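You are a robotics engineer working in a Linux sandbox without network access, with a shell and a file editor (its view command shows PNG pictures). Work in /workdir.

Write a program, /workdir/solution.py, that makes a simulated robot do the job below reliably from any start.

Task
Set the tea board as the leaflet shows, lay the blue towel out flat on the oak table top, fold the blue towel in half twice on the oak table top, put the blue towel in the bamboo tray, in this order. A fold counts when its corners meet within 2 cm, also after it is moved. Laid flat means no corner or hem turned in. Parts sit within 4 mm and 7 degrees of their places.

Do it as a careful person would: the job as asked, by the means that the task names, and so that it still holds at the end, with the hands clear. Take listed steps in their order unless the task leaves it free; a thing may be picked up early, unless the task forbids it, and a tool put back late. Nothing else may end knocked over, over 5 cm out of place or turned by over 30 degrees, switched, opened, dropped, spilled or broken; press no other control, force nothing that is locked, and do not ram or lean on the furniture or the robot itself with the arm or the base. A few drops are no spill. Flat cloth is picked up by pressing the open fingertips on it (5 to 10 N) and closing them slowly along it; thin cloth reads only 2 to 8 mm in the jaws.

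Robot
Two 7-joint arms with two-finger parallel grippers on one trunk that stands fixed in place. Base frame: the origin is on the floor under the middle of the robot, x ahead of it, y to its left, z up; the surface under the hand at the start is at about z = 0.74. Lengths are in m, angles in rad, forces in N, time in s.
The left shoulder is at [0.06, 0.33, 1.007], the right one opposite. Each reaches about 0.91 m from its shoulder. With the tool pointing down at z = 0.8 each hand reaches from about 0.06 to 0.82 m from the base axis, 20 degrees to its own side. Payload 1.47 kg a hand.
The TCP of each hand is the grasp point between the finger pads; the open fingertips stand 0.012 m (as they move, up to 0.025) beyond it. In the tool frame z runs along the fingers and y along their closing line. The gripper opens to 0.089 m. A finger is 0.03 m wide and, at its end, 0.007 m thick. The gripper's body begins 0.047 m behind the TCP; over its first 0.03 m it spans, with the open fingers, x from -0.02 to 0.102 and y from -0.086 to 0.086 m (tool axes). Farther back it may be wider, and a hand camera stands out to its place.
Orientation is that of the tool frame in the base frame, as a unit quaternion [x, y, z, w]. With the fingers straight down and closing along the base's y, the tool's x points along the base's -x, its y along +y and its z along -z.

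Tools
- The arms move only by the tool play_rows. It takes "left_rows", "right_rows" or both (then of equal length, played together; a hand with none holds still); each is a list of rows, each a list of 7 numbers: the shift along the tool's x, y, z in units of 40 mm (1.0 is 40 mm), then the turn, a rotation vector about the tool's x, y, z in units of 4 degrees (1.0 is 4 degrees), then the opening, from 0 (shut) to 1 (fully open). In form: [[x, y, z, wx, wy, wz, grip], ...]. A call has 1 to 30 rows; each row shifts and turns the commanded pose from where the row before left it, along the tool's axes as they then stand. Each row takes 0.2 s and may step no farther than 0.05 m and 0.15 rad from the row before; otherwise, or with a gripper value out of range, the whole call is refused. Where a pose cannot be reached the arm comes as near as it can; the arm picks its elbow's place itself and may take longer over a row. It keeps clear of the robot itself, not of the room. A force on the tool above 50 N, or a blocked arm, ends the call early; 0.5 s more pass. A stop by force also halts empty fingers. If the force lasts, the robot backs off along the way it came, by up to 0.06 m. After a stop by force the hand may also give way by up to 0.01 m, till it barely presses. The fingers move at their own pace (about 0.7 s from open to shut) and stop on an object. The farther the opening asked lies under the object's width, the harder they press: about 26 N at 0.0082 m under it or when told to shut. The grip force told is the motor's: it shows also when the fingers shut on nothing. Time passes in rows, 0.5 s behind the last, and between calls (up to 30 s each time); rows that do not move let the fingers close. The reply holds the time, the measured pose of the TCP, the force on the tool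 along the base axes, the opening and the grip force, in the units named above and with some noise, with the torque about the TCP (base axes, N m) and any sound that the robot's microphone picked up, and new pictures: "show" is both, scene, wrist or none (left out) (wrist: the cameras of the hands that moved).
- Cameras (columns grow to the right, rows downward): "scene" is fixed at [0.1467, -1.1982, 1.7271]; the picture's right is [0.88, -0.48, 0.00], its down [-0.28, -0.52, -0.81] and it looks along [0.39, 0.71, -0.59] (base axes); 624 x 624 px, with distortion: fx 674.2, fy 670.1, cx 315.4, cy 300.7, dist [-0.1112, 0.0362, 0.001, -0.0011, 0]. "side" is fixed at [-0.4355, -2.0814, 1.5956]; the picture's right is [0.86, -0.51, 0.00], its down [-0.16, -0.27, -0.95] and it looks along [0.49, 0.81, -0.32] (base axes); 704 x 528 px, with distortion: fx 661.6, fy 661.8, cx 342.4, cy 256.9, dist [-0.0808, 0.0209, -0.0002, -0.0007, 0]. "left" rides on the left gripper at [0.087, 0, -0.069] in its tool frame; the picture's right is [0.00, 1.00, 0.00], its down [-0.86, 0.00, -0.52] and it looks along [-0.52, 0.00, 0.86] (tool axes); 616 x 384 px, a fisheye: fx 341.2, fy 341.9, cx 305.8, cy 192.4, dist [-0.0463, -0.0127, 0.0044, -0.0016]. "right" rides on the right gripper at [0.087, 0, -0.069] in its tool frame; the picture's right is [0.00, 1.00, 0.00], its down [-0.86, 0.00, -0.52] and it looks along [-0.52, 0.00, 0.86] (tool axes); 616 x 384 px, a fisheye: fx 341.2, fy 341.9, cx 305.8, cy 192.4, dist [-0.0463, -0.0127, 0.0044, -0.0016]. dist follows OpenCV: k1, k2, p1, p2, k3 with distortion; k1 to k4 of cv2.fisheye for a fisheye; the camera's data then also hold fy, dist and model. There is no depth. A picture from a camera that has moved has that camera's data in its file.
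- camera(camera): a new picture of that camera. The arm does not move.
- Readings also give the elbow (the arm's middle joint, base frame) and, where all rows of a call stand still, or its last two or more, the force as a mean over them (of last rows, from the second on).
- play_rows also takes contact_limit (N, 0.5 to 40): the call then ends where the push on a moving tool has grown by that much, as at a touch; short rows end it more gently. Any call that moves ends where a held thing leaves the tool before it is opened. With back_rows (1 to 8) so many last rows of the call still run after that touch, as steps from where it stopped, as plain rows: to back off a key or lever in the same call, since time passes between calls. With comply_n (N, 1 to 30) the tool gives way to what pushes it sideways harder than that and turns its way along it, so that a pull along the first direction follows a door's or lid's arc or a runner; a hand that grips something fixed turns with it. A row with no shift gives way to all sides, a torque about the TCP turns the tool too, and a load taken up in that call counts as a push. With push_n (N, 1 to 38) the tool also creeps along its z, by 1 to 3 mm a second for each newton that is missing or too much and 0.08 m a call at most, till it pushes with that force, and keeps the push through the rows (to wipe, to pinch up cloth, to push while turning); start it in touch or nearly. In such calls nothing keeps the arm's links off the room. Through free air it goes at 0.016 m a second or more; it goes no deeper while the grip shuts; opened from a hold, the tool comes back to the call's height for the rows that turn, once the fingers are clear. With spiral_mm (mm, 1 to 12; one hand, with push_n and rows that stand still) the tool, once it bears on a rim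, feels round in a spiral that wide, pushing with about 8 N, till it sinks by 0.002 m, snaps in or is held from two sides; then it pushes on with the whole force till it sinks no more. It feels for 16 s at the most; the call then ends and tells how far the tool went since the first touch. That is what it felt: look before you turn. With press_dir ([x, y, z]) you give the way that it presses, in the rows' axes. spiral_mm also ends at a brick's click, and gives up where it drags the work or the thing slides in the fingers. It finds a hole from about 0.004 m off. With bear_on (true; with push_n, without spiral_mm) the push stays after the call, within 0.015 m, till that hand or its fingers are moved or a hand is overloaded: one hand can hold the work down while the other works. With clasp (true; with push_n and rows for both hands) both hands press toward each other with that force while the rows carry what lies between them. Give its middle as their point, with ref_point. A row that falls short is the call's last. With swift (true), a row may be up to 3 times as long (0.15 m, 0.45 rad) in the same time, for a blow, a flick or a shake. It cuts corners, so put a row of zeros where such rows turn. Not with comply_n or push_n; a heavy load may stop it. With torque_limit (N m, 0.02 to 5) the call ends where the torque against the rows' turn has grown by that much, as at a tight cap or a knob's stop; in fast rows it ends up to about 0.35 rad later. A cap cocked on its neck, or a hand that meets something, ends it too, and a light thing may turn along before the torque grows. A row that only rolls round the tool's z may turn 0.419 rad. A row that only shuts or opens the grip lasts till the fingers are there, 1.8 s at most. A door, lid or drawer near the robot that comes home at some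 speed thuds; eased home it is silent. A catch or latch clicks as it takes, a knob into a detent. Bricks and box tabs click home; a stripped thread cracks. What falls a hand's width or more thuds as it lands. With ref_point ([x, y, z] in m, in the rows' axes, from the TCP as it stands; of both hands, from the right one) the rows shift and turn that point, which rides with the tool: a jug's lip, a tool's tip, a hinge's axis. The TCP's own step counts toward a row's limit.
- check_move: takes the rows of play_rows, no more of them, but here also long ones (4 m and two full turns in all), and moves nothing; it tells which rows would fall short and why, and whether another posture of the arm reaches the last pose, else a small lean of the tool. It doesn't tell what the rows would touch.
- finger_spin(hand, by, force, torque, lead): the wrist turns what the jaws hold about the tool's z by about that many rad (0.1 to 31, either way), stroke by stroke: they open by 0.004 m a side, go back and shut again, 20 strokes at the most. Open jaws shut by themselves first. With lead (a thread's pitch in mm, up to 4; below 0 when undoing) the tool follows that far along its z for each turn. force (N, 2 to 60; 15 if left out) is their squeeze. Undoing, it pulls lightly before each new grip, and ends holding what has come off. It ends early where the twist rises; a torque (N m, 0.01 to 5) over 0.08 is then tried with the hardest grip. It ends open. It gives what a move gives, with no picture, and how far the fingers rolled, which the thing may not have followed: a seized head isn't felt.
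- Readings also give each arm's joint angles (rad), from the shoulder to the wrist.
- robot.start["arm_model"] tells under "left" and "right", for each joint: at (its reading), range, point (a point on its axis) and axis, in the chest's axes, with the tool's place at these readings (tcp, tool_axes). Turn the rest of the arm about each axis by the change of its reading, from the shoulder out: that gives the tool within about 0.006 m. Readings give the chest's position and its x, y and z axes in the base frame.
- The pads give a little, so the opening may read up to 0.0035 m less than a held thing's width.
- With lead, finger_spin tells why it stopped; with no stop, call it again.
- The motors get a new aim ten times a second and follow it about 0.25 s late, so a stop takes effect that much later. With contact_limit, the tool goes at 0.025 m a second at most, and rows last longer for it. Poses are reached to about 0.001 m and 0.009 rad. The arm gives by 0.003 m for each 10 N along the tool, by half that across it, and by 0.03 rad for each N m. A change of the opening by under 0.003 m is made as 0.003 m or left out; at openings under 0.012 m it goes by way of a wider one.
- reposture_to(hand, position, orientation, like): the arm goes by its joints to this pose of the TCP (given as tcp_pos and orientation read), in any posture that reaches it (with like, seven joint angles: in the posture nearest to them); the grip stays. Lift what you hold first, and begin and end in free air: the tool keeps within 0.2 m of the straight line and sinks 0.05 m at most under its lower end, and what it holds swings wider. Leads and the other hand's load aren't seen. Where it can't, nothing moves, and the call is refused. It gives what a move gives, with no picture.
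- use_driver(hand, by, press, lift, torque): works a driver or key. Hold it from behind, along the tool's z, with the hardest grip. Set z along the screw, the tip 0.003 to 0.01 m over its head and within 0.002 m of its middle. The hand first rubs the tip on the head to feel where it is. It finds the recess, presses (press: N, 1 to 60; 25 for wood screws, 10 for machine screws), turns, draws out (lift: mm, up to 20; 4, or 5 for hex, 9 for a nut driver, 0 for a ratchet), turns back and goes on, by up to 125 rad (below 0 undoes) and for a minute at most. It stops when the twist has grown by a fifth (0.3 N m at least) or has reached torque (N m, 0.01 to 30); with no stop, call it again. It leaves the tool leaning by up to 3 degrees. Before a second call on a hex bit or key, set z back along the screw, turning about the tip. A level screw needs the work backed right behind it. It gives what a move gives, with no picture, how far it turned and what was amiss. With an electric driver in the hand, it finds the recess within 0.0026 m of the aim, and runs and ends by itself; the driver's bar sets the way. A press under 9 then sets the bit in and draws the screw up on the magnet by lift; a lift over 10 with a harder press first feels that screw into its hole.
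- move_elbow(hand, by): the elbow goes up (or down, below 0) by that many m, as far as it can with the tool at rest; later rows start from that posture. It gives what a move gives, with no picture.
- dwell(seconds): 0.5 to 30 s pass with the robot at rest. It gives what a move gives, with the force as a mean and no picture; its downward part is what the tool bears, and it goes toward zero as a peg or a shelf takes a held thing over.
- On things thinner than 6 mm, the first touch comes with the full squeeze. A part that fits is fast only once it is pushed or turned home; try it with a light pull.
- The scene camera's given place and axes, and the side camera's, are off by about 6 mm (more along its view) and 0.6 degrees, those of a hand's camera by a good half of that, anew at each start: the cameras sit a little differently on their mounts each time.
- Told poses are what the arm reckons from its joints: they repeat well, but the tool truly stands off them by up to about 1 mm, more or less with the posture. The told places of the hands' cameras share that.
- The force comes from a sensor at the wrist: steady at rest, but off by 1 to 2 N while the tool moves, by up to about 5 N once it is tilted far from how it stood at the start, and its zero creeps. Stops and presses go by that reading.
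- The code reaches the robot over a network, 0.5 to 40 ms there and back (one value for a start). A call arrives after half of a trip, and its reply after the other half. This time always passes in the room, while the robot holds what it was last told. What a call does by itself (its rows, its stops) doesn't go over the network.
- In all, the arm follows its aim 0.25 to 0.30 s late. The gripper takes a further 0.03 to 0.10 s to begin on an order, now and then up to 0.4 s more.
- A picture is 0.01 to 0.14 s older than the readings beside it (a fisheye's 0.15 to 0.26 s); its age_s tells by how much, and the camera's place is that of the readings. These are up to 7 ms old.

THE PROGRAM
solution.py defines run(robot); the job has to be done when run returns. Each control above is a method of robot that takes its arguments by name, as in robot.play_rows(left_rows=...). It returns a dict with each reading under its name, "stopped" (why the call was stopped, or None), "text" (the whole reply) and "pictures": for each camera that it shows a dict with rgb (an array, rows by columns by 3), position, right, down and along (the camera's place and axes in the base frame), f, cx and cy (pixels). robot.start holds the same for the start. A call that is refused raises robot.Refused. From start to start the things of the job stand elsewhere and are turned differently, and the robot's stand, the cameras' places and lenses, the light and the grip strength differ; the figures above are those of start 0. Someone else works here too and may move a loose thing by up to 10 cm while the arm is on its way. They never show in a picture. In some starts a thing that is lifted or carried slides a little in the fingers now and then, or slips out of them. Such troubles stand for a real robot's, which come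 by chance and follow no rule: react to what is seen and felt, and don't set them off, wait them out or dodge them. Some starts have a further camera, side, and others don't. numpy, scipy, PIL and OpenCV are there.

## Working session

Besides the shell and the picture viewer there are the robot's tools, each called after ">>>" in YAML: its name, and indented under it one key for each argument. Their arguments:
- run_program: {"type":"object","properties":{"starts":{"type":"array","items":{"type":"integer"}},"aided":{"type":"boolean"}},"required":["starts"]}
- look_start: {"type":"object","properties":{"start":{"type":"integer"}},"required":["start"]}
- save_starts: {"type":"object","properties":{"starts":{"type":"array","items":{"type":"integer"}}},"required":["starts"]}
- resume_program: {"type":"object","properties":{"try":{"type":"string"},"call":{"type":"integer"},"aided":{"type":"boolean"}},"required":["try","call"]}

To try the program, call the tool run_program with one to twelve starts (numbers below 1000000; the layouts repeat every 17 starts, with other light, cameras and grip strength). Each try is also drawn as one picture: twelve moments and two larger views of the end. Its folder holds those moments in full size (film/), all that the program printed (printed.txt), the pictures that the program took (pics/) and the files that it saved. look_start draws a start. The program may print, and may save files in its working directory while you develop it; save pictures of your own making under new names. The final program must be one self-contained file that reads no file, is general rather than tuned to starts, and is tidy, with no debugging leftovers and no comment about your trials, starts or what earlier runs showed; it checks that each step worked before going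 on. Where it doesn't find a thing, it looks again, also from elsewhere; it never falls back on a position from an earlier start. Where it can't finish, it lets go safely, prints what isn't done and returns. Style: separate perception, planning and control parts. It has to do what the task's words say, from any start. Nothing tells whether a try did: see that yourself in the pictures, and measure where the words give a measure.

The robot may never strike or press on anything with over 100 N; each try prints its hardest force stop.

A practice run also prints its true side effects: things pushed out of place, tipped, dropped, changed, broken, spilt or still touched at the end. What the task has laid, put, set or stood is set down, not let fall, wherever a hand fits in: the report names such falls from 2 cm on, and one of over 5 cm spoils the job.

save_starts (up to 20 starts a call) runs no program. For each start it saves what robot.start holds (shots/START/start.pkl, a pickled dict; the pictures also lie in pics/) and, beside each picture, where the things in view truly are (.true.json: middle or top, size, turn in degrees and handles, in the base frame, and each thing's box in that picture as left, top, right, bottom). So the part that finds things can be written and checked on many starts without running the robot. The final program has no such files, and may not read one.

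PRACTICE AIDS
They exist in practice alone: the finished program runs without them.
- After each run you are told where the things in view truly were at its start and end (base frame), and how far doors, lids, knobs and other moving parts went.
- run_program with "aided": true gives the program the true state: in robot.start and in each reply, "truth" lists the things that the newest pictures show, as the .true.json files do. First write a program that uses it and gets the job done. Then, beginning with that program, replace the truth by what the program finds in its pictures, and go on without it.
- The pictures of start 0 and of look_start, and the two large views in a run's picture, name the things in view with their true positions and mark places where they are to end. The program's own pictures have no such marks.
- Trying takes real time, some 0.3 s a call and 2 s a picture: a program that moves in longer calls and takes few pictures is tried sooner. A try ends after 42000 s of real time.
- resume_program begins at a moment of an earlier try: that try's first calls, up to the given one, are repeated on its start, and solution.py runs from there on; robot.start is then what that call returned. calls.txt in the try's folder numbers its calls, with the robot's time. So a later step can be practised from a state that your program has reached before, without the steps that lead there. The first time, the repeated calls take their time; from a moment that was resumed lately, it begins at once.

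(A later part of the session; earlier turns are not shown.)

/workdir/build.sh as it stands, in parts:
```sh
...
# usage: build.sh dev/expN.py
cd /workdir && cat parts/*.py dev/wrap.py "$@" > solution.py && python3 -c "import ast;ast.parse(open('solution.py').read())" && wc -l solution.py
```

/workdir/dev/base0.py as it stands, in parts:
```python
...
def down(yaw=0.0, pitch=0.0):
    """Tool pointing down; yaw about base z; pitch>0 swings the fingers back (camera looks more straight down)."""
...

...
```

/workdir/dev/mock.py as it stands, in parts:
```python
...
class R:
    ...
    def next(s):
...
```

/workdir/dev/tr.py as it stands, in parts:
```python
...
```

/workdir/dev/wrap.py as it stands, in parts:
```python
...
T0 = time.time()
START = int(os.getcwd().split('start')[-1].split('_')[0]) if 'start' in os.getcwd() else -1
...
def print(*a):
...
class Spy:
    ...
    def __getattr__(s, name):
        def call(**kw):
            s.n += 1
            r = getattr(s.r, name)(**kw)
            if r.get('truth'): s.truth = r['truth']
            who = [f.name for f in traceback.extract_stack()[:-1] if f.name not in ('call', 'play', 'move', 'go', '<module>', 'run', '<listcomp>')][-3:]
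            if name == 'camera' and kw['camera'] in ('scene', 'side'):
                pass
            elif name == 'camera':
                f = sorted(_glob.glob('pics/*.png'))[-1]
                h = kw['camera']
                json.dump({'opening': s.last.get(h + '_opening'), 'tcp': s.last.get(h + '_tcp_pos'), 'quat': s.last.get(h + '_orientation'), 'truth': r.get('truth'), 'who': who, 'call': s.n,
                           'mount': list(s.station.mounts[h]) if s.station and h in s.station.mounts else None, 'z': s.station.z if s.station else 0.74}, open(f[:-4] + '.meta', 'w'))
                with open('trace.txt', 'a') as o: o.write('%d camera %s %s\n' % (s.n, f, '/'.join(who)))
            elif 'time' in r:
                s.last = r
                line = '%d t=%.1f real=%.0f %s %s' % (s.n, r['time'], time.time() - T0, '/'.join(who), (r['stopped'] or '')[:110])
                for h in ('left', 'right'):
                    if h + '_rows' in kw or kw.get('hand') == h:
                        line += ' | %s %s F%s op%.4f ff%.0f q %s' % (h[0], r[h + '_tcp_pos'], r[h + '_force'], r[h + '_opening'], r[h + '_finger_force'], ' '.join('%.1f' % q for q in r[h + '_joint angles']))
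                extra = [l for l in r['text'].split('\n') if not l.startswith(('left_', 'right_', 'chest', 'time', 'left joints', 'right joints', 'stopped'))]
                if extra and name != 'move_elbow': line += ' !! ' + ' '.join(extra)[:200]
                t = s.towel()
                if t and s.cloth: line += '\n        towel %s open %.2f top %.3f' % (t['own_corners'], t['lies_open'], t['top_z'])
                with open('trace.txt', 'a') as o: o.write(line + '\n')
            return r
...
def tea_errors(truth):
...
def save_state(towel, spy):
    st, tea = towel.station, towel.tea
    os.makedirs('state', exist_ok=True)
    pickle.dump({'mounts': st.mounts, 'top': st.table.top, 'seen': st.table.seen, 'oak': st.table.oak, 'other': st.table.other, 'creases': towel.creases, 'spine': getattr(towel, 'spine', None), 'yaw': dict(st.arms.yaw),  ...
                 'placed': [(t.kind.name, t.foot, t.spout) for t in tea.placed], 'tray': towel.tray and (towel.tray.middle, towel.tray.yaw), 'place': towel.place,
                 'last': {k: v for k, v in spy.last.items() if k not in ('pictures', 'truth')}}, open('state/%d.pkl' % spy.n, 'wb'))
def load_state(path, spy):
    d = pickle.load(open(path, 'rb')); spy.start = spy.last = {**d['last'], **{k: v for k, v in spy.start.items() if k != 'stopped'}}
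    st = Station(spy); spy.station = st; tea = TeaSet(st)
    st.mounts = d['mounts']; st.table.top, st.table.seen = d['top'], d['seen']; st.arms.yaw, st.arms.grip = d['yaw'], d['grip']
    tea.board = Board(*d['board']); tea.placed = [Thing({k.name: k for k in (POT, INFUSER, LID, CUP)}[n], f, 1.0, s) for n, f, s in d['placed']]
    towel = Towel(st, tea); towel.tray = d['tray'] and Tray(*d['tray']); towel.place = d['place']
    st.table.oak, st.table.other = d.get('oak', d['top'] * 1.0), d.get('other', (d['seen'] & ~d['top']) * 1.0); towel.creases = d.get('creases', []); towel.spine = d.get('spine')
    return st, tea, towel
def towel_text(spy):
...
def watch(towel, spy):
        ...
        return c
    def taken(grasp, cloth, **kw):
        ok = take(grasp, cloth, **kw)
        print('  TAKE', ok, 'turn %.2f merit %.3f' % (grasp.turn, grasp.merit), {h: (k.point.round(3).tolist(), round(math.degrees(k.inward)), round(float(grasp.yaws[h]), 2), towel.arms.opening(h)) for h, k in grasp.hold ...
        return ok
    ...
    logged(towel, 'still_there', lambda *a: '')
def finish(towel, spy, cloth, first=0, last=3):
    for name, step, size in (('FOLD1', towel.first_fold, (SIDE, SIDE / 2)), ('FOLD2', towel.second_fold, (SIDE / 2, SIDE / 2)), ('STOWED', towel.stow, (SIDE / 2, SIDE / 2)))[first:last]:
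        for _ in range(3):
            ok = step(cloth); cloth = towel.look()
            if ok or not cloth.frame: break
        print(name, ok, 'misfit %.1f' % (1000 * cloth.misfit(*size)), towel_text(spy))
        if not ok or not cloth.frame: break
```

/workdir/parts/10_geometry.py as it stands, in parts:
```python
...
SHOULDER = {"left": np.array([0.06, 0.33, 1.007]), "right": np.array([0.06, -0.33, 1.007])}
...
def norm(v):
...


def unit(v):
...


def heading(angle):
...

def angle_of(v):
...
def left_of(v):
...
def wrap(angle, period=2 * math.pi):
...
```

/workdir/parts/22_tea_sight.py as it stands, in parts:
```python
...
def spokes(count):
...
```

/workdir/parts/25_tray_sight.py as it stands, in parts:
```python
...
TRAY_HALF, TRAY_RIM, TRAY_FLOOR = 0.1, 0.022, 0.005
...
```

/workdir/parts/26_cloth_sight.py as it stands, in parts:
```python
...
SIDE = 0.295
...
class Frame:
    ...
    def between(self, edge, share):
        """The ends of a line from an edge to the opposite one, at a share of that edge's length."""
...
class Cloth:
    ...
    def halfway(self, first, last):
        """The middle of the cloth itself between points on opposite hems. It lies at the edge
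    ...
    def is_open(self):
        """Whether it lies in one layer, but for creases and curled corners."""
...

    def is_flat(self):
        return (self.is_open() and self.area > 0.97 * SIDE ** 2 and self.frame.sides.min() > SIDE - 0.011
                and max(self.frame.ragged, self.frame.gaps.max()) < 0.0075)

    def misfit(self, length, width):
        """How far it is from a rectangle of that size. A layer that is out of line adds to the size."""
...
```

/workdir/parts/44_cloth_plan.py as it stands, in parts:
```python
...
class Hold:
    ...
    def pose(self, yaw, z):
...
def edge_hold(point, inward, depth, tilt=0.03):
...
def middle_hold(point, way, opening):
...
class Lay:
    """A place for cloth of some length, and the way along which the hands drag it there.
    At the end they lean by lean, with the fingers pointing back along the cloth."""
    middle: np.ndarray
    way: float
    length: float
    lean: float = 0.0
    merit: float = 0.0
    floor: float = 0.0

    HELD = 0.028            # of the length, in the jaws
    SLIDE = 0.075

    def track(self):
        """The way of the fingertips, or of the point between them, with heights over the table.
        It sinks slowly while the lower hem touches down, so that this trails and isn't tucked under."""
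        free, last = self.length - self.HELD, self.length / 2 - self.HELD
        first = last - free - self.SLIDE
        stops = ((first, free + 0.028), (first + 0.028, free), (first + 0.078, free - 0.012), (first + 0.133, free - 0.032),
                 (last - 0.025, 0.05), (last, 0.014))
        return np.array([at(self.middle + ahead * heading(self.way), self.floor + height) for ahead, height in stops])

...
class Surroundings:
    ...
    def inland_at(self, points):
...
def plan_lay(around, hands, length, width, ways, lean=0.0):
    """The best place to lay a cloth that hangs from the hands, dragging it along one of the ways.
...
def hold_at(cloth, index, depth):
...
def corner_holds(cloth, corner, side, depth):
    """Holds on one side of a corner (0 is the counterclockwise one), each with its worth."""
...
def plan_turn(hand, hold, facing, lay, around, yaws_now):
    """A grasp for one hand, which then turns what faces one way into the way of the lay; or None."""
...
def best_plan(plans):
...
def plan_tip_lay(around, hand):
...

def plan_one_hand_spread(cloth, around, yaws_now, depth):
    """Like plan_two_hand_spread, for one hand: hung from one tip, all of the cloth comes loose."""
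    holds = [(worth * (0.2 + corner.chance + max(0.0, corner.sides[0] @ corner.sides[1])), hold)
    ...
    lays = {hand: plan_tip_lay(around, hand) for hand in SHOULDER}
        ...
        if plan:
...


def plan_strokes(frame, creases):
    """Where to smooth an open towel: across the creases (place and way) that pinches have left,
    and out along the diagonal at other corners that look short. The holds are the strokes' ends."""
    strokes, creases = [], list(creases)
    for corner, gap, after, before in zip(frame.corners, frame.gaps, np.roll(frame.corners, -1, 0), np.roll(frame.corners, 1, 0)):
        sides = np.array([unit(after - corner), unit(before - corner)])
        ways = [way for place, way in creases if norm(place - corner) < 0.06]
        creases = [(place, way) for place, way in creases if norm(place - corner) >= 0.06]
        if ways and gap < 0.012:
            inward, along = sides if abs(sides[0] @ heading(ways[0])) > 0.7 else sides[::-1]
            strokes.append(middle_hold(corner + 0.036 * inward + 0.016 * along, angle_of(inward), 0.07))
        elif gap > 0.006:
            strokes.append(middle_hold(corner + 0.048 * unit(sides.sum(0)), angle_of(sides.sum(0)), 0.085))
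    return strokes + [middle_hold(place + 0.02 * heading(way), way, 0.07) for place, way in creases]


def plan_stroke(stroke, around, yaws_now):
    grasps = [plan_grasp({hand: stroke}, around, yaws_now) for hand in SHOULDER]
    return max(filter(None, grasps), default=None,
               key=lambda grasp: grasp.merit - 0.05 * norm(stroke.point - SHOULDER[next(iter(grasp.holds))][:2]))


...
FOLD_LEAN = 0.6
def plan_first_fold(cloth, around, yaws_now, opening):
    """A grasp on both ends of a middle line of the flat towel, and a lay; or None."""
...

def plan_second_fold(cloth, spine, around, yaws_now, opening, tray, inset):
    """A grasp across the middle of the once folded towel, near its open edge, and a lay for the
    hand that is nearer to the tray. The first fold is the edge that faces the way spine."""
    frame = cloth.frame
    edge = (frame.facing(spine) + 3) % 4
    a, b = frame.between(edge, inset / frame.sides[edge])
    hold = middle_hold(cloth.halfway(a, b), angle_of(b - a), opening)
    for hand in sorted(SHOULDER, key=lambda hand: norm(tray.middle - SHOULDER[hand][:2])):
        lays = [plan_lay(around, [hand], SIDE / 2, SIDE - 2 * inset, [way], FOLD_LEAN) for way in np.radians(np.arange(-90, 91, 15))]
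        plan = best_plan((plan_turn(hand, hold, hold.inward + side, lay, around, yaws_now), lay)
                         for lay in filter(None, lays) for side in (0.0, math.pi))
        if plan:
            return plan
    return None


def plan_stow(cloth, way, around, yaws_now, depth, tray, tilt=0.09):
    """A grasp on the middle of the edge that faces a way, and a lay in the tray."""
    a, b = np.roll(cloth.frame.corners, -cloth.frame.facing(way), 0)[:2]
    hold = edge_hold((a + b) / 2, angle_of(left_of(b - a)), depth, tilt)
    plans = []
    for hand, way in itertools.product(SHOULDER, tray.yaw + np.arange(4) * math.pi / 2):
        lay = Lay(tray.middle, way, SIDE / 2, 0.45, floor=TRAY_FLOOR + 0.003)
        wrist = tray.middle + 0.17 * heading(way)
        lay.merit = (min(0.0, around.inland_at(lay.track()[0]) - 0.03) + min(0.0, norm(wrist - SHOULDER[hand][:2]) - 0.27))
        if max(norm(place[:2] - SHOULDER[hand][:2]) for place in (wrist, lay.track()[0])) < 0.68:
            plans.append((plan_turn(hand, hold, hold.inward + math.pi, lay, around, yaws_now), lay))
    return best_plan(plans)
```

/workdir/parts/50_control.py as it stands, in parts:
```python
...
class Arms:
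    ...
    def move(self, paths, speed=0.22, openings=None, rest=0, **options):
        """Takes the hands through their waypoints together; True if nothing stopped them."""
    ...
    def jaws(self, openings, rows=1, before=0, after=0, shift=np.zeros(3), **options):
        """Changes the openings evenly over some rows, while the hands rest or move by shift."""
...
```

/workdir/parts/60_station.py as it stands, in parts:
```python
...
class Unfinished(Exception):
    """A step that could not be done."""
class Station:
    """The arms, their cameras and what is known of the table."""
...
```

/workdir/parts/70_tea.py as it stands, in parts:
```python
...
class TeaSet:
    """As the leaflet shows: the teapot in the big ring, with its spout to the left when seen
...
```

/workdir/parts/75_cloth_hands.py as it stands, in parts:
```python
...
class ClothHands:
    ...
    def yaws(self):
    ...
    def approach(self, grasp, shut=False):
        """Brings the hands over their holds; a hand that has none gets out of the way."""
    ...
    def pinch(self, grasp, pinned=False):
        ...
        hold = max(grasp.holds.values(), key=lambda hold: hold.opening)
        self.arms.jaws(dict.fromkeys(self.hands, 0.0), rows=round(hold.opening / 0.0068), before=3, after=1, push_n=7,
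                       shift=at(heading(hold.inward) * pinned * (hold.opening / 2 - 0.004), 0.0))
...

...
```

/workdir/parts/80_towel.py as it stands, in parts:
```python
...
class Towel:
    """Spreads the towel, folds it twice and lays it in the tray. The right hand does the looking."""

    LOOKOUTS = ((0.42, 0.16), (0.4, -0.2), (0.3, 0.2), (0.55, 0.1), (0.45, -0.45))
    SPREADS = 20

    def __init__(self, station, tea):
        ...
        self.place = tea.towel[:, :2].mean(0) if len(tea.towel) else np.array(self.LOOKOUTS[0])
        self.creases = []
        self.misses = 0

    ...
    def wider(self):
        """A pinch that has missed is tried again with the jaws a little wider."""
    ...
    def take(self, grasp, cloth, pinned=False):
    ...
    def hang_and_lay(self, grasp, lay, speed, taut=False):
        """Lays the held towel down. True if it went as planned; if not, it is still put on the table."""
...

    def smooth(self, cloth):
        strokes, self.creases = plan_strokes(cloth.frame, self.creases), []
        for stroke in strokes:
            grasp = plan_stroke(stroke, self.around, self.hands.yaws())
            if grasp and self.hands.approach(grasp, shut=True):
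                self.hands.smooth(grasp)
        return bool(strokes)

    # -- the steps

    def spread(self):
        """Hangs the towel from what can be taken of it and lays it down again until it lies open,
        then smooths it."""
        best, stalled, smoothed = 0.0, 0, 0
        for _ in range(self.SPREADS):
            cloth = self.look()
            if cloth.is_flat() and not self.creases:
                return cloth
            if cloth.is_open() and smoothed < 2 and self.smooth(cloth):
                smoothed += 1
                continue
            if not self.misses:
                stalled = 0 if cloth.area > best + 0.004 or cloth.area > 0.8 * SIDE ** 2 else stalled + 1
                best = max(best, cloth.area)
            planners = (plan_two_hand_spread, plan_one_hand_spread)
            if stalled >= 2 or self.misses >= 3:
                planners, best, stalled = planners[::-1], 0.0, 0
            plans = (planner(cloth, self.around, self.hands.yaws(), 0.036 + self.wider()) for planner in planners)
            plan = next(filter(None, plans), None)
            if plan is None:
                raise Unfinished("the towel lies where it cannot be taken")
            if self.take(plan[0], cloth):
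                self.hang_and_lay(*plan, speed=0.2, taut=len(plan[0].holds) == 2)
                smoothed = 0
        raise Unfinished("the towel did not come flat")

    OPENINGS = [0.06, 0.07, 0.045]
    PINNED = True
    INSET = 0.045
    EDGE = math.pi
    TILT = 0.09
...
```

```bash
cd /workdir; cat runs/020_start167/log.txt | cut -c1-260; python3 dev/tr.py 020_start167 0 30; cat dev/mont.py; ls runs/020_start167/pics | head -20
```

```text
LOOK call 2 t 359 real 871 area 0.50 whole 1 open 0 flat 0 sides [302 154 291 136] gaps [6 5 5 0] rag 5 | open 0.49 top 0.763  d01 296 d12 7 d23 296 d30 11 d02 302 d13 290 [[0.373, 0.197, 0.741], [0.373, -0.099, 0.741], [0.369, -0.105, 0.741], [0.369, 0.191, 0
    still_there True 
    pinch True 
  TAKE True turn -0.02 merit 0.029 {'left': ([0.409, 0.044], 91, 3.16, 0.0035)}
    hang True lay [0.4  0.13] way 90 merit -0.017 open 0.11 top 0.916  d01 9 d12 8 d23 28 d30 23 d02 17 d13 24 [[0.324, -0.024, 0.778], [0.331, -0.03, 0.776], [0.337, -0.035, 0.775], [0.341, -0.008, 0.779]]
    lay_down True open 0.24 top 0.780  d01 3 d12 4 d23 13 d30 16 d02 7 d13 15 [[0.328, 0.073, 0.743], [0.33, 0.072, 0.745], [0.334, 0.072, 0.746], [0.34, 0.083, 0.741]]
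LOOK call 13 t 385 real 1123 area 0.26 whole 1 open 0 flat 0 sides [140 154 148 156] gaps [3 4 9 3] rag 6 | open 0.26 top 0.762  d01 2 d12 4 d23 14 d30 16 d02 6 d13 14 [[0.328, 0.072, 0.743], [0.33, 0.072, 0.744], [0.333, 0.071, 0.746], [0.34, 0.082, 0.741]]
FOLD2 True misfit 8.3 open 0.26 top 0.762  d01 2 d12 4 d23 14 d30 16 d02 6 d13 14 [[0.328, 0.072, 0.743], [0.33, 0.072, 0.744], [0.333, 0.071, 0.746], [0.34, 0.082, 0.741]]
    still_there True 
    pinch True 
  TAKE True turn 0.26 merit 0.028 {'left': ([0.397, 0.052], 75, 2.88, 0.004)}
    hang True lay [0.38 0.36] way 270 merit -0.012 open 0.09 top 0.943  d01 6 d12 8 d23 38 d30 29 d02 12 d13 34 [[0.32, 0.484, 0.922], [0.315, 0.484, 0.926], [0.309, 0.489, 0.924], [0.331, 0.473, 0.898]]
    lay_down True open 0.23 top 0.807  d01 6 d12 5 d23 35 d30 35 d02 10 d13 37 [[0.318, 0.28, 0.779], [0.312, 0.281, 0.78], [0.309, 0.282, 0.776], [0.325, 0.293, 0.747]]
LOOK call 24 t 413 real 1436 area 0.27 whole 1 open 0 flat 0 sides [138 146 159 163] gaps [6 1 8 5] rag 5 | open 0.25 top 0.766  d01 5 d12 7 d23 18 d30 20 d02 11 d13 20 [[0.316, 0.271, 0.747], [0.312, 0.272, 0.749], [0.307, 0.277, 0.748], [0.318, 0.291, 0.746]
STOWED True misfit 15.2 open 0.25 top 0.766  d01 5 d12 7 d23 18 d30 20 d02 11 d13 20 [[0.316, 0.271, 0.747], [0.312, 0.272, 0.749], [0.307, 0.277, 0.748], [0.318, 0.291, 0.746]]
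real 1436.2889246940613
5 touch_down l(408 44 46) F-0 op70.5 | (373 197 1) (373 -99 1) (369 -105 1) (369 191 9) top23
7 jaws      l(410 42 27) F7 op3.5 | (352 156 1) (359 -68 1) (357 -70 2) (350 147 8) top35
8 carry     l(399 -17 168) F-0 op3.5 | (324 -24 38) (331 -30 36) (337 -35 35) (341 -8 39) top176
9 carry     l(401 190 35) F-0 op3.5 | (328 73 3) (330 72 5) (334 72 6) (340 83 1) top40
10 jaws      l(400 190 35) F-0 op29.5 | (328 72 3) (330 72 4) (333 71 6) (340 82 1) top33
11 let_go    l(400 225 106) F0 op29.5 | (328 72 3) (330 72 4) (333 71 6) (340 82 1) top22
17 touch_down l(401 66 25) F2 op56.8 | (327 72 4) (329 71 6) (332 71 7) (338 82 1) top34
18 jaws      l(408 88 30) F5 op4.0 | (343 79 34) (340 81 35) (336 81 33) (350 78 4) top55
19 carry     l(380 509 178) F0 op3.5 | (320 484 182) (315 484 186) (309 489 184) (331 473 158) top203
20 carry     l(381 302 45) F0 op3.5 | (318 280 39) (312 281 40) (309 282 36) (325 293 7) top67
21 jaws      l(381 302 45) F0 op29.5 | (319 272 20) (313 273 21) (309 277 17) (320 292 6) top52
22 let_go    l(379 267 115) F-0 op29.5 | (316 271 7) (312 272 9) (307 277 8) (318 291 6) top26
import cv2,numpy as np,sys
def mont(paths,out,cols=3,w=616,h=384):
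    ims=[]
    for p in paths:
        i=cv2.imread(p) if isinstance(p,str) else p
        s=min(w/i.shape[1],h/i.shape[0]); i=cv2.resize(i,None,fx=s,fy=s,interpolation=cv2.INTER_CUBIC if s>1 else cv2.INTER_AREA)
        c=np.zeros((h,w,3),np.uint8); c[:i.shape[0],:i.shape[1]]=i[:h,:w]
        if isinstance(p,str): cv2.putText(c,p.split('/')[-1][:-4],(4,14),0,0.5,(0,255,255),1)
        ims.append(c)
    while len(ims)%cols: ims.append(np.zeros_like(ims[0]))
    cv2.imwrite(out,np.vstack([np.hstack(ims[i:i+cols]) for i in range(0,len(ims),cols)]))
if __name__=='__main__':
    mont(sys.argv[4:],'/tmp/a.png',int(sys.argv[1]),int(sys.argv[2]),int(sys.argv[3]))
243_right.json
243_right.png
245_right.json
245_right.meta
245_right.png
247_left.json
247_left.meta
247_left.png
257_right.json
257_right.meta
257_right.png
259_left.json
259_left.meta
259_left.png
269_right.json
269_right.meta
269_right.png
```

View /workdir/runs/020_start167/film.png

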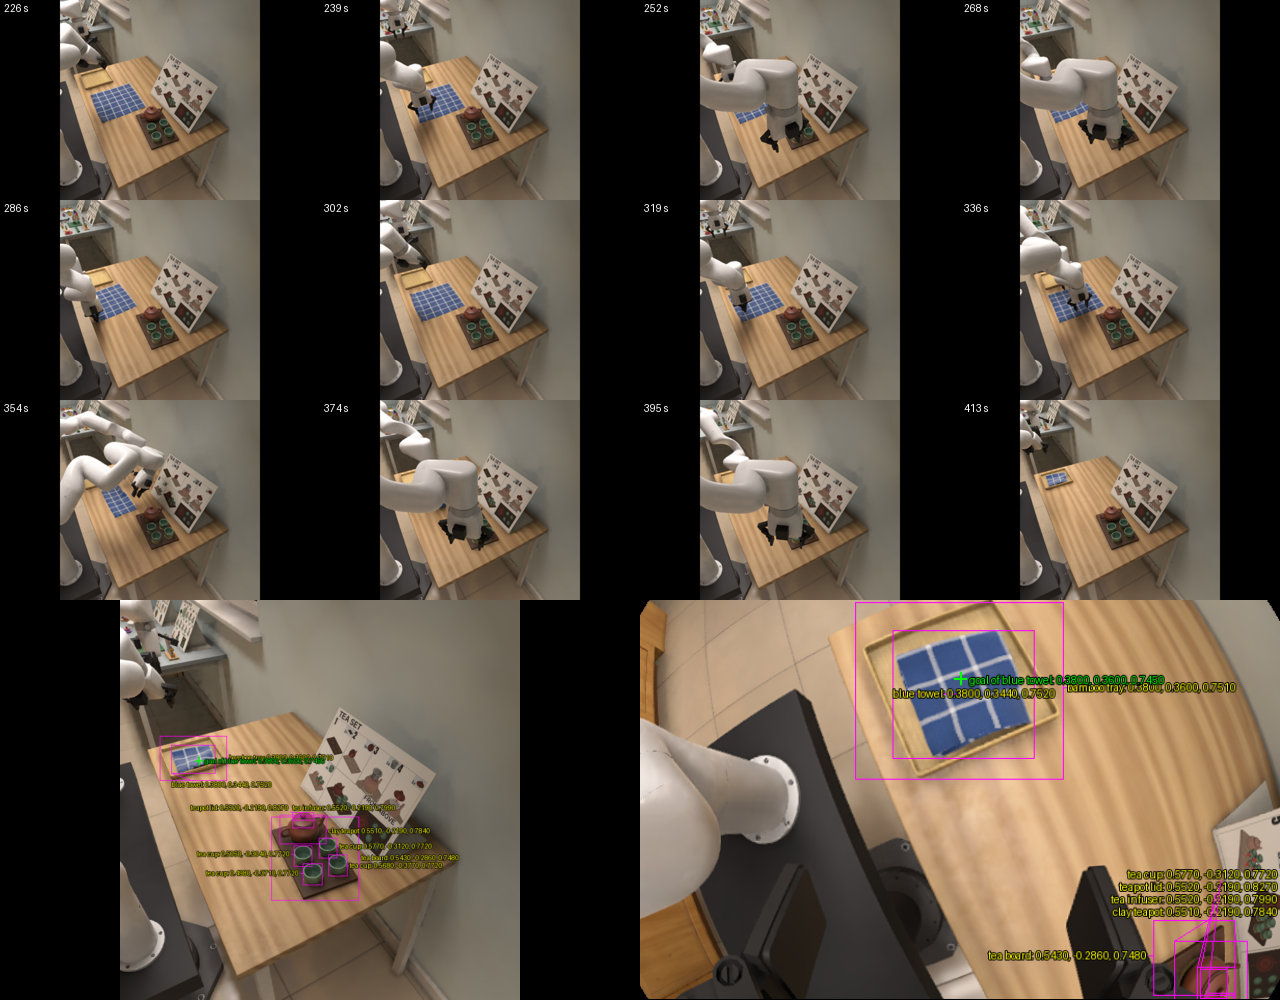

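```bash
cd /workdir
python3 - <<'EOF'
p='parts/44_cloth_plan.py'; s=open(p).read()
s=s.replace('''    floor: float = 0.0

    HELD = 0.028            # of the length, in the jaws
    SLIDE = 0.075
''','''    floor: float = 0.0
    held: float = 0.028     # of the length, in the jaws

    SLIDE = 0.075
''').replace("free, last = self.length - self.HELD, self.length / 2 - self.HELD","free, last = self.length - self.held, self.length / 2 - self.held")
old=s[s.index('def plan_one_hand_spread'):s.index('def plan_strokes')]
new='''def plan_hanging(holds, around, yaws_now, middle):
    """A grasp for one hand at the worthiest hold that it can take, and a lay; or None."""
    lays = {hand: plan_tip_lay(around, hand) for hand in SHOULDER}
    for _, hold in sorted(holds, key=lambda entry: -entry[0]):
        plan = best_plan((plan_turn(hand, hold, angle_of(hold.point - middle), lay, around, yaws_now), lay)
                         for hand, lay in lays.items() if lay)
        if plan:
            return plan
    return None


def plan_one_hand_spread(cloth, around, yaws_now, depth):
    """Like plan_two_hand_spread, for one hand: hung from one tip, all of the cloth comes loose."""
    holds = [(worth * (0.2 + corner.chance + max(0.0, corner.sides[0] @ corner.sides[1])), hold)
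             for corner in cloth.corners for side in (0, 1) for hold, worth in corner_holds(cloth, corner, side, depth)]
    holds += [(0.1 * cloth.level[index], hold_at(cloth, index, depth)) for index in range(0, len(cloth.outline), 12)]
    return plan_hanging(holds, around, yaws_now, cloth.middle)


def plan_unfold(cloth, around, yaws_now, opening):
    """The same for a towel that lies in layers: a small pinch on top of them takes only the uppermost."""
    holds = [(corner.chance, middle_hold(corner.point + 0.042 * unit(corner.sides.sum(0)), angle_of(side), opening))
             for corner in cloth.corners for side in corner.sides]
    holds += [(0.0, middle_hold(cloth.middle + 0.01 * way, angle_of(way), opening)) for way in spokes(6)]
    return plan_hanging(holds, around, yaws_now, cloth.middle)


'''
s=s.replace(old,new)
old=s[s.index('def plan_second_fold'):]
new='''def plan_second_fold(cloth, spine, around, yaws_now, opening, tray, inset):
    """A grasp across the middle of the once folded towel, near its open edge, and a lay for the
    hand that is nearer to the tray. The first fold is the edge that faces the way spine."""
    frame = cloth.frame
    edge = (frame.facing(spine) + 3) % 4
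    a, b = frame.between(edge, inset / frame.sides[edge])
    upper = cloth.halfway(a, b)
    both = upper + np.clip((a + b) / 2 - upper, -0.005, 0.005)
    hold = middle_hold(both, angle_of(b - a), opening)
    for hand in sorted(SHOULDER, key=lambda hand: norm(tray.middle - SHOULDER[hand][:2])):
        lays = [plan_lay(around, [hand], SIDE / 2, SIDE - 2 * inset, [way], FOLD_LEAN) for way in np.radians(np.arange(-90, 91, 15))]
        plan = best_plan((plan_turn(hand, hold, hold.inward + side, lay, around, yaws_now), lay)
                         for lay in filter(None, lays) for side in (0.0, math.pi))
        if plan:
            return plan
    return None


def plan_stow(cloth, facings, around, yaws_now, depth, tray, tilt=0.09):
    """A grasp on the middle of an edge that faces one of some ways, and a lay in the tray."""
    plans = []
    for facing, hand, way in itertools.product(facings, SHOULDER, tray.yaw + np.arange(4) * math.pi / 2):
        a, b = np.roll(cloth.frame.corners, -cloth.frame.facing(facing), 0)[:2]
        hold = edge_hold((a + b) / 2, angle_of(left_of(b - a)), depth, tilt)
        lay = Lay(tray.middle, way, SIDE / 2, 0.45, floor=TRAY_FLOOR + 0.003, held=depth - 0.003)
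        wrist = tray.middle + 0.16 * heading(way)
        lay.merit = min(0.0, around.inland_at(lay.track()[0]) - 0.03) + min(0.0, norm(wrist - SHOULDER[hand][:2]) - 0.27)
        if max(norm(place[:2] - SHOULDER[hand][:2]) for place in (wrist, lay.track()[0])) < 0.68:
            plans.append((plan_turn(hand, hold, hold.inward + math.pi, lay, around, yaws_now), lay))
    return best_plan(plans)
'''
s=s.replace(old,new)
old=s[s.index('def plan_strokes'):s.index('def plan_stroke(')]
new='''def plan_strokes(frame, creases):
    """Where to smooth an open towel: across the creases (place and way) that pinches have left,
    and out along the diagonal at other corners that look short. Each stroke comes with its crease."""
    strokes = []
    for corner, gap, after, before in zip(frame.corners, frame.gaps, np.roll(frame.corners, -1, 0), np.roll(frame.corners, 1, 0)):
        sides = np.array([unit(after - corner), unit(before - corner)])
        crease = next((crease for crease in creases if norm(crease[0] - corner) < 0.07), None)
        creases = [other for other in creases if other is not crease]
        if crease and gap < 0.012:
            inward, along = sides if abs(sides[0] @ heading(crease[1])) > 0.7 else sides[::-1]
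            strokes.insert(0, (middle_hold(corner + 0.036 * inward + 0.016 * along, angle_of(inward), STROKE[0]), crease))
        elif gap > 0.006:
            strokes.append((middle_hold(corner + 0.048 * unit(sides.sum(0)), angle_of(sides.sum(0)), STROKE[1]), crease))
    return [(middle_hold(crease[0] + 0.02 * heading(crease[1]), crease[1], STROKE[0]), crease) for crease in creases] + strokes


STROKE = [0.066, 0.08]


'''
s=s.replace(old,new)
open(p,'w').write(s)

p='parts/26_cloth_sight.py'; s=open(p).read()
s=s.replace('''    def is_flat(self):
        return (self.is_open() and self.area > 0.97 * SIDE ** 2 and self.frame.sides.min() > SIDE - 0.011
                and max(self.frame.ragged, self.frame.gaps.max()) < 0.0075)''','''    def is_flat(self, leeway=0.0075):
        return (self.is_open() and self.area > 0.97 * SIDE ** 2 and self.frame.sides.min() > SIDE - 1.5 * leeway
                and max(self.frame.ragged, self.frame.gaps.max()) < leeway)''')
open(p,'w').write(s)

p='parts/80_towel.py'; s=open(p).read()
old=s[s.index('    def smooth(self, cloth):'):]
new='''    def smooth(self, cloth):
        """Makes one stroke, as that may shift the towel; False if there is none to make."""
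        for stroke, crease in plan_strokes(cloth.frame, self.creases):
            self.creases = [other for other in self.creases if other is not crease]
            grasp = plan_stroke(stroke, self.around, self.hands.yaws())
            if grasp and self.hands.approach(grasp, shut=True):
                self.hands.smooth(grasp)
                return True
        return False

    # -- the steps

    def spread(self, cloth, folded):
        """Hangs the towel from what can be taken of it and lays it down again until it lies open,
        then smooths it."""
        best, stalled, strokes, leeway = 0.0, 0, 0, 0.0075
        others = itertools.cycle((plan_one_hand_spread, plan_unfold))
        for _ in range(self.SPREADS):
            if cloth.is_flat(leeway) and not self.creases:
                return cloth
            if cloth.is_open() and strokes < 5 and self.smooth(cloth):
                strokes += 1
            else:
                if not self.misses:
                    stalled = 0 if cloth.area > best + 0.004 or cloth.area > 0.8 * SIDE ** 2 else stalled + 1
                    best = max(best, cloth.area)
                planners = [plan_two_hand_spread, plan_one_hand_spread, plan_unfold]
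                if folded or stalled >= 2 or self.misses >= 3:
                    planners, best, stalled = [plan_unfold if folded else next(others)] + planners, 0.0, 0
                plans = (planner(cloth, self.around, self.hands.yaws(), self.DEPTH + self.wider()) for planner in planners)
                plan = next(filter(None, plans), None)
                if plan is None:
                    raise Unfinished("the towel lies where it cannot be taken")
                if self.take(plan[0], cloth):
                    self.hang_and_lay(*plan, speed=0.2, taut=len(plan[0].holds) == 2)
                    strokes, folded, leeway = 0, False, min(0.0105, leeway + 0.001 * cloth.is_open())
            cloth = self.look()
        raise Unfinished("the towel did not come flat")

    DEPTH = 0.036
    OPENINGS = [0.06, 0.07, 0.045]
    INSET = 0.045
    EDGES = staticmethod(lambda spines: [spines[-1] + math.pi])
    TILT = 0.09

    def first_fold(self, cloth):
        return plan_first_fold(cloth, self.around, self.hands.yaws(), self.OPENINGS[0] + self.wider())

    def second_fold(self, cloth):
        return plan_second_fold(cloth, self.spines[0], self.around, self.hands.yaws(), self.OPENINGS[1] + self.wider(), self.tray, self.INSET)

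    def stow(self, cloth):
        return plan_stow(cloth, self.EDGES(self.spines), self.around, self.hands.yaws(), self.OPENINGS[2] + self.wider(), self.tray, self.TILT)

    def advance(self, cloth, planner, pinned=False):
        """Takes the towel as planned and lays it down. Returns whether it did, and the towel as it lies then."""
        for _ in range(3):
            plan = cloth.frame and planner(cloth)
            if not plan:
                break
            if self.take(plan[0], cloth, pinned):
                self.spines = [spine + plan[0].turn for spine in self.spines] + [plan[1].way]
                return self.hang_and_lay(*plan, speed=0.11), self.look()
            cloth = self.look()
        return False, cloth
'''
s=s.replace(old,new).replace("SPREADS = 20","SPREADS = 40").replace("        self.creases = []\n        self.misses","        self.creases, self.spines = [], []\n        self.misses")
open(p,'w').write(s)

p='dev/wrap.py'; s=open(p).read()
s=s.replace("'spine': getattr(towel, 'spine', None)","'spines': towel.spines").replace("towel.spine = d.get('spine')","towel.spines = d.get('spines', [])")
s=s.replace("line += ' | %s %s F%s op%.4f ff%.0f q %s' % (h[0], r[h + '_tcp_pos'], r[h + '_force'], r[h + '_opening'], r[h + '_finger_force'],","line += ' | %s %s F%s op%.4f M%s ff%.0f q %s' % (h[0], r[h + '_tcp_pos'], r[h + '_force'], r[h + '_opening'], r[h + '_moment'], r[h + '_finger_force'],")
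s=s.replace("def taken(grasp, cloth, **kw):\n        ok = take(grasp, cloth, **kw)","def taken(grasp, cloth, *a):\n        ok = take(grasp, cloth, *a)")
s=s[:s.index('def finish(')]+'''def finish(towel, spy, cloth, first=0, last=3):
    if first == 0: towel.spines = []
    for name, step, size in (('FOLD1', towel.first_fold, (SIDE, SIDE / 2)), ('FOLD2', towel.second_fold, (SIDE / 2, SIDE / 2)), ('STOWED', towel.stow, (SIDE / 2, SIDE / 2)))[first:last]:
        ok, cloth = towel.advance(cloth, step, name == 'STOWED')
        print(name, ok, 'call', spy.n, 'misfit %.1f' % (1000 * cloth.misfit(*size)), towel_text(spy))
        if not ok or not cloth.frame: break
    return cloth
'''
open(p,'w').write(s)

p='parts/75_cloth_hands.py'; s=open(p).read()
s=s.replace('''        self.arms.jaws(dict.fromkeys(self.hands, 0.0), rows=round(hold.opening / 0.0068), before=3, after=1, push_n=7,''','''        self.arms.move({hand: [self.arms.pose(hand)] for hand in self.hands}, rest=3, push_n=7)
        self.arms.jaws(dict.fromkeys(self.hands, 0.0), rows=round(hold.opening / 0.0068), before=2, after=1, push_n=7,''')
open(p,'w').write(s)
EOF
cat > dev/exp13.py <<'EOF'
def run(robot):
    spy = Spy(robot); st = Station(spy); spy.station = st
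    tea = TeaSet(st)
    try:
        if 'mock' in os.getcwd(): MOCK_TEA(tea)
        else: tea.run()
        print('RESULT', tea_errors(spy.truth), 'real', time.time() - T0)
        spy.cloth = True
        towel = Towel(st, tea); watch(towel, spy)
        look = towel.look
        def limited():
            if time.time() - T0 > 5400: raise Unfinished('time')
            return look()
        towel.look = limited
        cloth = towel.look()
        for rnd in range(2 if 'mock' in os.getcwd() else 4):
            k = START // 17 + rnd
            towel.OPENINGS = [0.06, [0.07, 0.06][k // 2 % 2], [0.045, 0.045, 0.045, 0.035][k % 4]]
            towel.INSET = [0.045, 0.035, 0.045][k % 3]
            towel.EDGES = [lambda s: [s[-1] + math.pi], lambda s: [s[-1]], lambda s: [s[0] + math.pi], lambda s: [s[-1] + math.pi]][k % 4]
            print('VARIANT', towel.OPENINGS, towel.INSET, ['E2', 'spine2', 'E1', 'E2'][k % 4])
            cloth = finish(towel, spy, towel.spread(cloth, rnd > 0))
            if time.time() - T0 > 4400: break
    except Exception as e:
        print(traceback.format_exc() if not isinstance(e, Unfinished) else ''); print('FAILED', repr(e))
    print('real', time.time() - T0)
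EOF
./build.sh dev/exp13.py; cat dev/mock.py
```

```text
2169 solution.py
"""Kinematic stand-in for the robot with a drawn table; catches Python errors. usage: mock.py START [state]"""
import sys, os, pickle, json, shutil, numpy as np, cv2
from scipy.spatial.transform import Rotation
S = int(sys.argv[1]); d = f'/tmp/mock_start{S}'; shutil.rmtree(d, ignore_errors=True); os.makedirs(d + '/pics'); os.chdir(d)
G = {}; exec(compile(open('/workdir/solution.py').read(), 'solution.py', 'exec'), G)
sys.path.insert(0, '/workdir/dev')
import glob
truth = []
for f in glob.glob(f'/workdir/shots/{S}/pics/*.true.json'):
    for t in json.load(open(f))['things']:
        if not any(o['name'] == t['name'] and o.get('centre') == t.get('centre') for o in truth): truth.append(t)
tw = [t for t in truth if t['name'] == 'blue towel'][0]; cx, cy, _ = [t for t in truth if t['name'] == 'oak table top'][0]['top']
SHAPES = [[(0, .18), (-.1, -.05), (0, -.18), (.03, 0)], [(0, .18), (-.1, -.05), (0, -.18), (.1, -.05)], [(-.146, .146), (-.146, -.146), (.146, -.146), (.146, .146)]]
class R:
    class Refused(Exception): pass
    def __init__(s):
        s.start = pickle.load(open(f'/workdir/shots/{S}/start.pkl', 'rb')); s.start['truth'] = truth; s.r = dict(s.start); s.n = 0; s.stage = -1; s.shut = False; s.next()
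        s.r['stopped'] = None; s.r['text'] = ''
    def next(s):
        s.stage += 1; m = np.array([cx - .15, cy + .09])
        sq = np.array(SHAPES[2])
        if s.stage == 0: s.poly = m + np.array([(0, .12), (-.08, 0.04), (-.06, -.03), (0, -.08), (.06, -.03), (.08, .04)]); C = [m, m, m, s.poly[0]]
        elif s.stage == 1: s.poly = m + np.array([(0.0, .18), (-.1, -.08), (0, -.18), (.1, -.08)]) @ np.array([[.8, -.6], [.6, .8]]); C = [m, s.poly[2], m, s.poly[0]]
        elif s.stage == 2: s.poly = m + sq * [0.7, 1]; C = [s.poly[0], s.poly[1], m, m]
        elif s.stage == 3: s.poly = m + sq; C = s.poly
        elif s.stage == 4: s.poly = m + sq * [.5, 1] + [.02, 0]; C = m + sq[[0, 1, 1, 0]]
        else: s.poly = m + sq * .5 + [0, .04]; C = m + sq[[0] * 4]
        tw['own_corners'] = [[*p, 0.741] for p in np.array(C).tolist()]; tw['lies_open'] = 1.0 if s.stage == 3 else 0.5
    def play_rows(s, left_rows=None, right_rows=None, **k):
        s.r = dict(s.r)
        assert not (left_rows and right_rows) or len(left_rows) == len(right_rows)
        was = s.shut
        for h, rows in (('left', left_rows), ('right', right_rows)):
            if not rows: continue
            assert 1 <= len(rows) <= 30
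            p = np.array(s.r[h + '_tcp_pos']); M = Rotation.from_quat(s.r[h + '_orientation'])
            for r in rows:
                assert np.linalg.norm(r[:3]) * .04 <= .0501 and np.radians(np.linalg.norm(r[3:6]) * 4) <= .1501 and 0 <= r[6] <= 1, r
                p = p + M.apply(np.array(r[:3]) * .04); M = M * Rotation.from_rotvec(np.radians(np.array(r[3:6]) * 4))
                assert p[2] > 0.755, p
            s.r[h + '_tcp_pos'] = np.round(p, 4).tolist(); s.r[h + '_orientation'] = M.as_quat().tolist(); s.r[h + '_opening'] = max(0.002, rows[-1][6] * .089); s.r[h + '_elbow'] = (G['SHOULDER'][h] + [0, 0, .3]).tolist()
            s.shut = rows[-1][6] == 0 and (s.shut or 'push_n' in k)
            st = G['arm_stretch'](h, G['Pose'].from_axes(p, M.as_matrix(), 0))
            if st > 0.64: print('STRETCH', h, p, st)
        if was and not s.shut: s.next()
        s.r['time'] += 0.5 + 0.2 * len(left_rows or right_rows)
        return s.r
    def reposture_to(s, hand, position, orientation, like=None):
        s.r = dict(s.r); s.r[hand + '_tcp_pos'] = position; s.r[hand + '_orientation'] = orientation; return s.r
    def move_elbow(s, **k): return s.r
    def dwell(s, **k): return s.r
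    def check_move(s, **k): return {'text': 'every row is in reach'}
    def camera(s, camera):
        pic = dict(s.start['pictures'][camera]); pic['rgb'] = np.full((384, 616, 3), (180, 140, 90), np.uint8)
        v = G['View'](pic, G['Pose'].from_axes(s.r[camera + '_tcp_pos'], Rotation.from_quat(s.r[camera + '_orientation']).as_matrix(), 0), 0.089, np.zeros(6))
        pts = np.vstack([np.linspace(a, b, 20) for a, b in zip(s.poly, np.roll(s.poly, -1, 0))])
        cv2.fillPoly(pic['rgb'], [np.round(v.project(G['at'](pts, .742))).astype(np.int32)], (50, 75, 130))
        s.n += 1; cv2.imwrite('pics/%03d_%s.png' % (s.n, camera), pic['rgb'][..., ::-1])
        return {'pictures': {camera: pic}, 'truth': truth}
def mock_tea(tea):
    b = [t for t in truth if t['name'] == 'tea board'][0]
    tea.board = B = G['Board'](G['at'](b['centre'][:2], 0.74), np.radians(b['yaw']))
    tea.placed = [G['Thing'](G['POT'], B.point(G['POT_SEAT']), 1, B.yaw + np.pi / 2)] + [G['Thing'](G['CUP'], B.point(c)) for c in G['CUP_SEATS']]
    M = G['MAP_GRID']; tea.station.table.top = (abs(M[..., 0] - cx) < .32) & (abs(M[..., 1] - cy) < .505)
    T = tea.station.table; T.add = lambda *a: None; T.top &= ~((M[..., 0] > cx + .12) & (M[..., 1] < cy)); T.seen[:] = True; T.oak, T.other = T.top * 1.0, ~T.top * 1.0
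G['MOCK_TEA'] = mock_tea
G['find_tray'] = lambda *a: G['Tray'](np.array([cx - .185, cy + .35]), 0.0, 1.0)
G['fit_tray'] = lambda *a: G['Tray'](np.array([cx - .185, cy + .35]), 0.0, 1.0)
G['run'](R()); print(''.join(l[:170].split('open 0.')[0].split('open 1.')[0].rstrip() + '\n' for l in open('log.txt') if len(sys.argv) < 3 or l.startswith(('Trace', '  File', 'FOLD', 'STOW')) or 'Error' in l or (' hang' in l and 'lay' in l)))
```

```bash
cd /workdir; ls shots | tr '\n' ' '; for s in 0 3; do timeout 500 python3 dev/mock.py $s 2>&1 | cut -c1-150 | grep -v "still_there\|pinch True\|lay_down" | head -40; done
```

```text
0 1 10 11 12 13 14 15 16 2 3 4 5 6 7 8 9 RESULT pot 221.5 z0.740 t0 yaw-91 | ser 268.8 z0.740 t0 | lid 165.5 z0.740 t0 | cup 279.2 z0.740 t0 | cup 254.3 z0.740 t0 | cup 240.6 z0.740 t0 | cup 
LOOK call 4 t 7 real 1 area 0.23 whole 1 open 0 flat 0 sides [156 156 132 132] gaps [15 17 16  2] rag 13 |
VARIANT [0.06, 0.07, 0.045] 0.045 E2
  TAKE True turn -0.42 merit 0.030 {'right': ([0.501, 0.107], -45, -2.36, 0.002)}
    hang True lay [ 0.51  -0.115] way 75 merit -0.020
LOOK call 16 t 30 real 4 area 0.43 whole 1 open 0 flat 0  |
  TAKE True turn 0.28 merit 0.009 {'right': ([0.552, -0.107], 164, -4.98, 0.002), 'left': ([0.618, 0.124], -195, 1.31, 0.002)}
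    hang True lay [ 0.59  -0.035] way 0 merit -0.068
LOOK call 31 t 58 real 6 area 0.70 whole 1 open 0 flat 0 sides [293 205 292 205] gaps [1 1 2 1] rag 2 |
  TAKE True turn -0.00 merit 0.029 {'right': ([0.619, -0.126], 184, -4.65, 0.002), 'left': ([0.618, 0.128], -180, 1.57, 0.002)}
    hang True lay [ 0.59  -0.035] way 0 merit -0.068
LOOK call 48 t 88 real 7 area 1.00 whole 1 open 1 flat 1 sides [292 293 294 293] gaps [1 1 3 1] rag 2 |
    smooth None {'left': ([0.625, 0.131], 180)}
LOOK call 55 t 100 real 8 area 1.00 whole 1 open 1 flat 1 sides [294 292 294 294] gaps [1 1 3 2] rag 2 |
    smooth None {'right': ([0.626, -0.131], -180)}
LOOK call 62 t 114 real 8 area 1.00 whole 1 open 1 flat 1 sides [293 294 293 294] gaps [1 1 3 2] rag 2 |
  TAKE True turn -0.00 merit 0.029 {'right': ([0.495, -0.122], 0, -4.71, 0.002), 'left': ([0.495, 0.122], 0, 1.57, 0.002)}
    hang True lay [ 0.54 -0.03] way 0 merit -0.043
LOOK call 76 t 141 real 9 area 0.50 whole 1 open 0 flat 0 sides [292 147 293 146] gaps [1 1 3 1] rag 2 |
FOLD1 True call 76 misfit 3.4
  TAKE True turn -0.00 merit 0.029 {'left': ([0.507, -0.015], 90, 0.0, 0.002)}
    hang True lay [0.5  0.03] way 90 merit -0.022
LOOK call 88 t 165 real 10 area 0.25 whole 1 open 0 flat 0 sides [147 147 147 147] gaps [2 1 1 2] rag 2 |
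FOLD2 True call 88 misfit 0.9
  TAKE True turn -1.57 merit 0.029 {'left': ([0.515, -0.033], 90, 3.14, 0.002)}
    hang True lay [0.48 0.26] way 180 merit -0.001
LOOK call 102 t 194 real 11 area 0.25 whole 1 open 0 flat 0 sides [145 147 147 147] gaps [1 1 1 2] rag 2 |
STOWED True call 102 misfit 2.2
VARIANT [0.06, 0.07, 0.045] 0.035 spine2
  TAKE True turn 0.26 merit 0.030 {'left': ([0.471, -0.003], 0, 1.57, 0.002)}
    hang True lay [ 0.52 -0.06] way 239 merit -0.025
LOOK call 114 t 218 real 12 area 0.25 whole 1 open 0 flat 0 sides [147 147 147 147] gaps [2 1 2 2] rag 2 |
  TAKE True turn 1.94 merit 0.029 {'right': ([0.589, -0.013], 182, -1.54, 0.002)}
    hang True lay [ 0.51  -0.115] way 75 merit -0.020
LOOK call 126 t 247 real 15 area 0.25 whole 1 open 0 flat 0 sides [146 147 147 146] gaps [0 2 0 2] rag 2 |
  TAKE True turn 0.12 merit 0.029 {'left': ([0.461, -0.033], 92, 3.18, 0.002)}
    hang True lay [ 0.52 -0.06] way 239 merit -0.025
LOOK call 138 t 272 real 18 area 0.25 whole 1 open 0 flat 0 sides [147 147 147 147] gaps [2 1 2 2] rag 2 |
  TAKE True turn 1.94 merit 0.029 {'right': ([0.589, -0.013], 182, -1.54, 0.002)}
    hang True lay [ 0.51  -0.115] way 75 merit -0.020
RESULT pot 360.6 z0.740 t0 yaw-98 | ser 277.5 z0.740 t0 | lid 214.5 z0.740 t0 | cup 306.8 z0.740 t0 | cup 213.0 z0.740 t0 | cup 140.1 z0.740 t0 | cup 
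LOOK call 2 t 5 real 1 area 0.23 whole 1 open 0 flat 0 sides [155 154 133 134] gaps [17 17 16  2] rag 14 |
VARIANT [0.06, 0.07, 0.045] 0.045 E2
  TAKE True turn -1.72 merit 0.028 {'left': ([0.352, 0.308], -46, 3.9, 0.002)}
    hang True lay [0.52 0.21] way 0 merit -0.017
LOOK call 16 t 34 real 4 area 0.43 whole 1 open 0 flat 0  |
  TAKE True turn 0.28 merit 0.002 {'right': ([0.402, 0.093], 162, -1.88, 0.002), 'left': ([0.469, 0.326], -196, 1.29, 0.002)}
    hang True lay [0.47 0.2 ] way 0 merit -0.099
LOOK call 31 t 58 real 6 area 0.70 whole 1 open 0 flat 0 sides [294 204 294 205] gaps [1 2 1 2] rag 2 |
  TAKE True turn 0.00 merit 0.029 {'right': ([0.262, 0.073], -1, -4.73, 0.002), 'left': ([0.263, 0.327], -3, 1.51, 0.002)}
    hang True lay [0.41 0.2 ] way 180 merit -0.105
LOOK call 46 t 88 real 7 area 1.00 whole 1 open 1 flat 1 sides [294 293 292 293] gaps [1 2 1 1] rag 2 |
    smooth None {'left': ([0.31, 0.064], 360)}
LOOK call 53 t 103 real 8 area 1.00 whole 1 open 1 flat 1 sides [294 293 294 292] gaps [2 1 2 2] rag 2 |
    smooth None {'left': ([0.31, 0.336], 360)}
LOOK call 60 t 117 real 9 area 1.00 whole 1 open 1 flat 1 sides [293 293 294 293] gaps [1 2 1 2] rag 2 |
  TAKE True turn -0.35 merit 0.024 {'right': ([0.344, 0.078], 0, -1.57, 0.002), 'left': ([0.344, 0.322], 0, 4.72, 0.002)}
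    hang True lay [0.52 0.22] way -20 merit -0.063
LOOK call 74 t 143 real 9 area 0.50 whole 1 open 0 flat 0 sides [293 147 292 147] gaps [1 2 2 1] rag 1 |
FOLD1 True call 74 misfit 2.6
  TAKE True turn -0.00 merit 0.029 {'left': ([0.356, 0.185], 90, 3.14, 0.002)}
    hang True lay [0.35  0.185] way -90 merit -0.014
LOOK call 86 t 168 real 11 area 0.25 whole 1 open 0 flat 0 sides [147 147 146 147] gaps [2 1 1 1] rag 1 |
FOLD2 True call 86 misfit 1.2
  TAKE True turn 0.01 merit 0.017 {'left': ([0.365, 0.314], -90, 3.14, 0.002)}
    hang True lay [0.33 0.46] way 90 merit 0.000
LOOK call 98 t 191 real 11 area 0.25 whole 1 open 0 flat 0 sides [145 146 147 147] gaps [0 0 1 2] rag 2 |
STOWED True call 98 misfit 2.7
VARIANT [0.06, 0.07, 0.045] 0.035 spine2
  TAKE True turn 2.35 merit 0.029 {'left': ([0.322, 0.196], 3, 1.62, 0.002)}
    hang True lay [0.52 0.21] way 0 merit -0.017
LOOK call 111 t 220 real 13 area 0.25 whole 1 open 0 flat 0 sides [147 146 147 147] gaps [1 1 2 1] rag 1 |
  TAKE True turn -2.51 merit 0.030 {'left': ([0.291, 0.294], 2, 4.75, 0.002)}
    hang True lay [0.52 0.21] way 0 merit -0.017
LOOK call 124 t 249 real 15 area 0.25 whole 1 open 0 flat 0 sides [147 146 147 147] gaps [1 1 2 1] rag 1 |
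  TAKE True turn -2.51 merit 0.029 {'left': ([0.291, 0.294], 2, 4.75, 0.002)}
    hang True lay [0.52 0.21] way 0 merit -0.017
LOOK call 137 t 278 real 17 area 0.25 whole 1 open 0 flat 0 sides [147 146 147 147] gaps [1 1 2 1] rag 1 |
  TAKE True turn -2.51 merit 0.029 {'left': ([0.291, 0.294], 2, 4.75, 0.002)}
    hang True lay [0.52 0.21] way 0 merit -0.017
```

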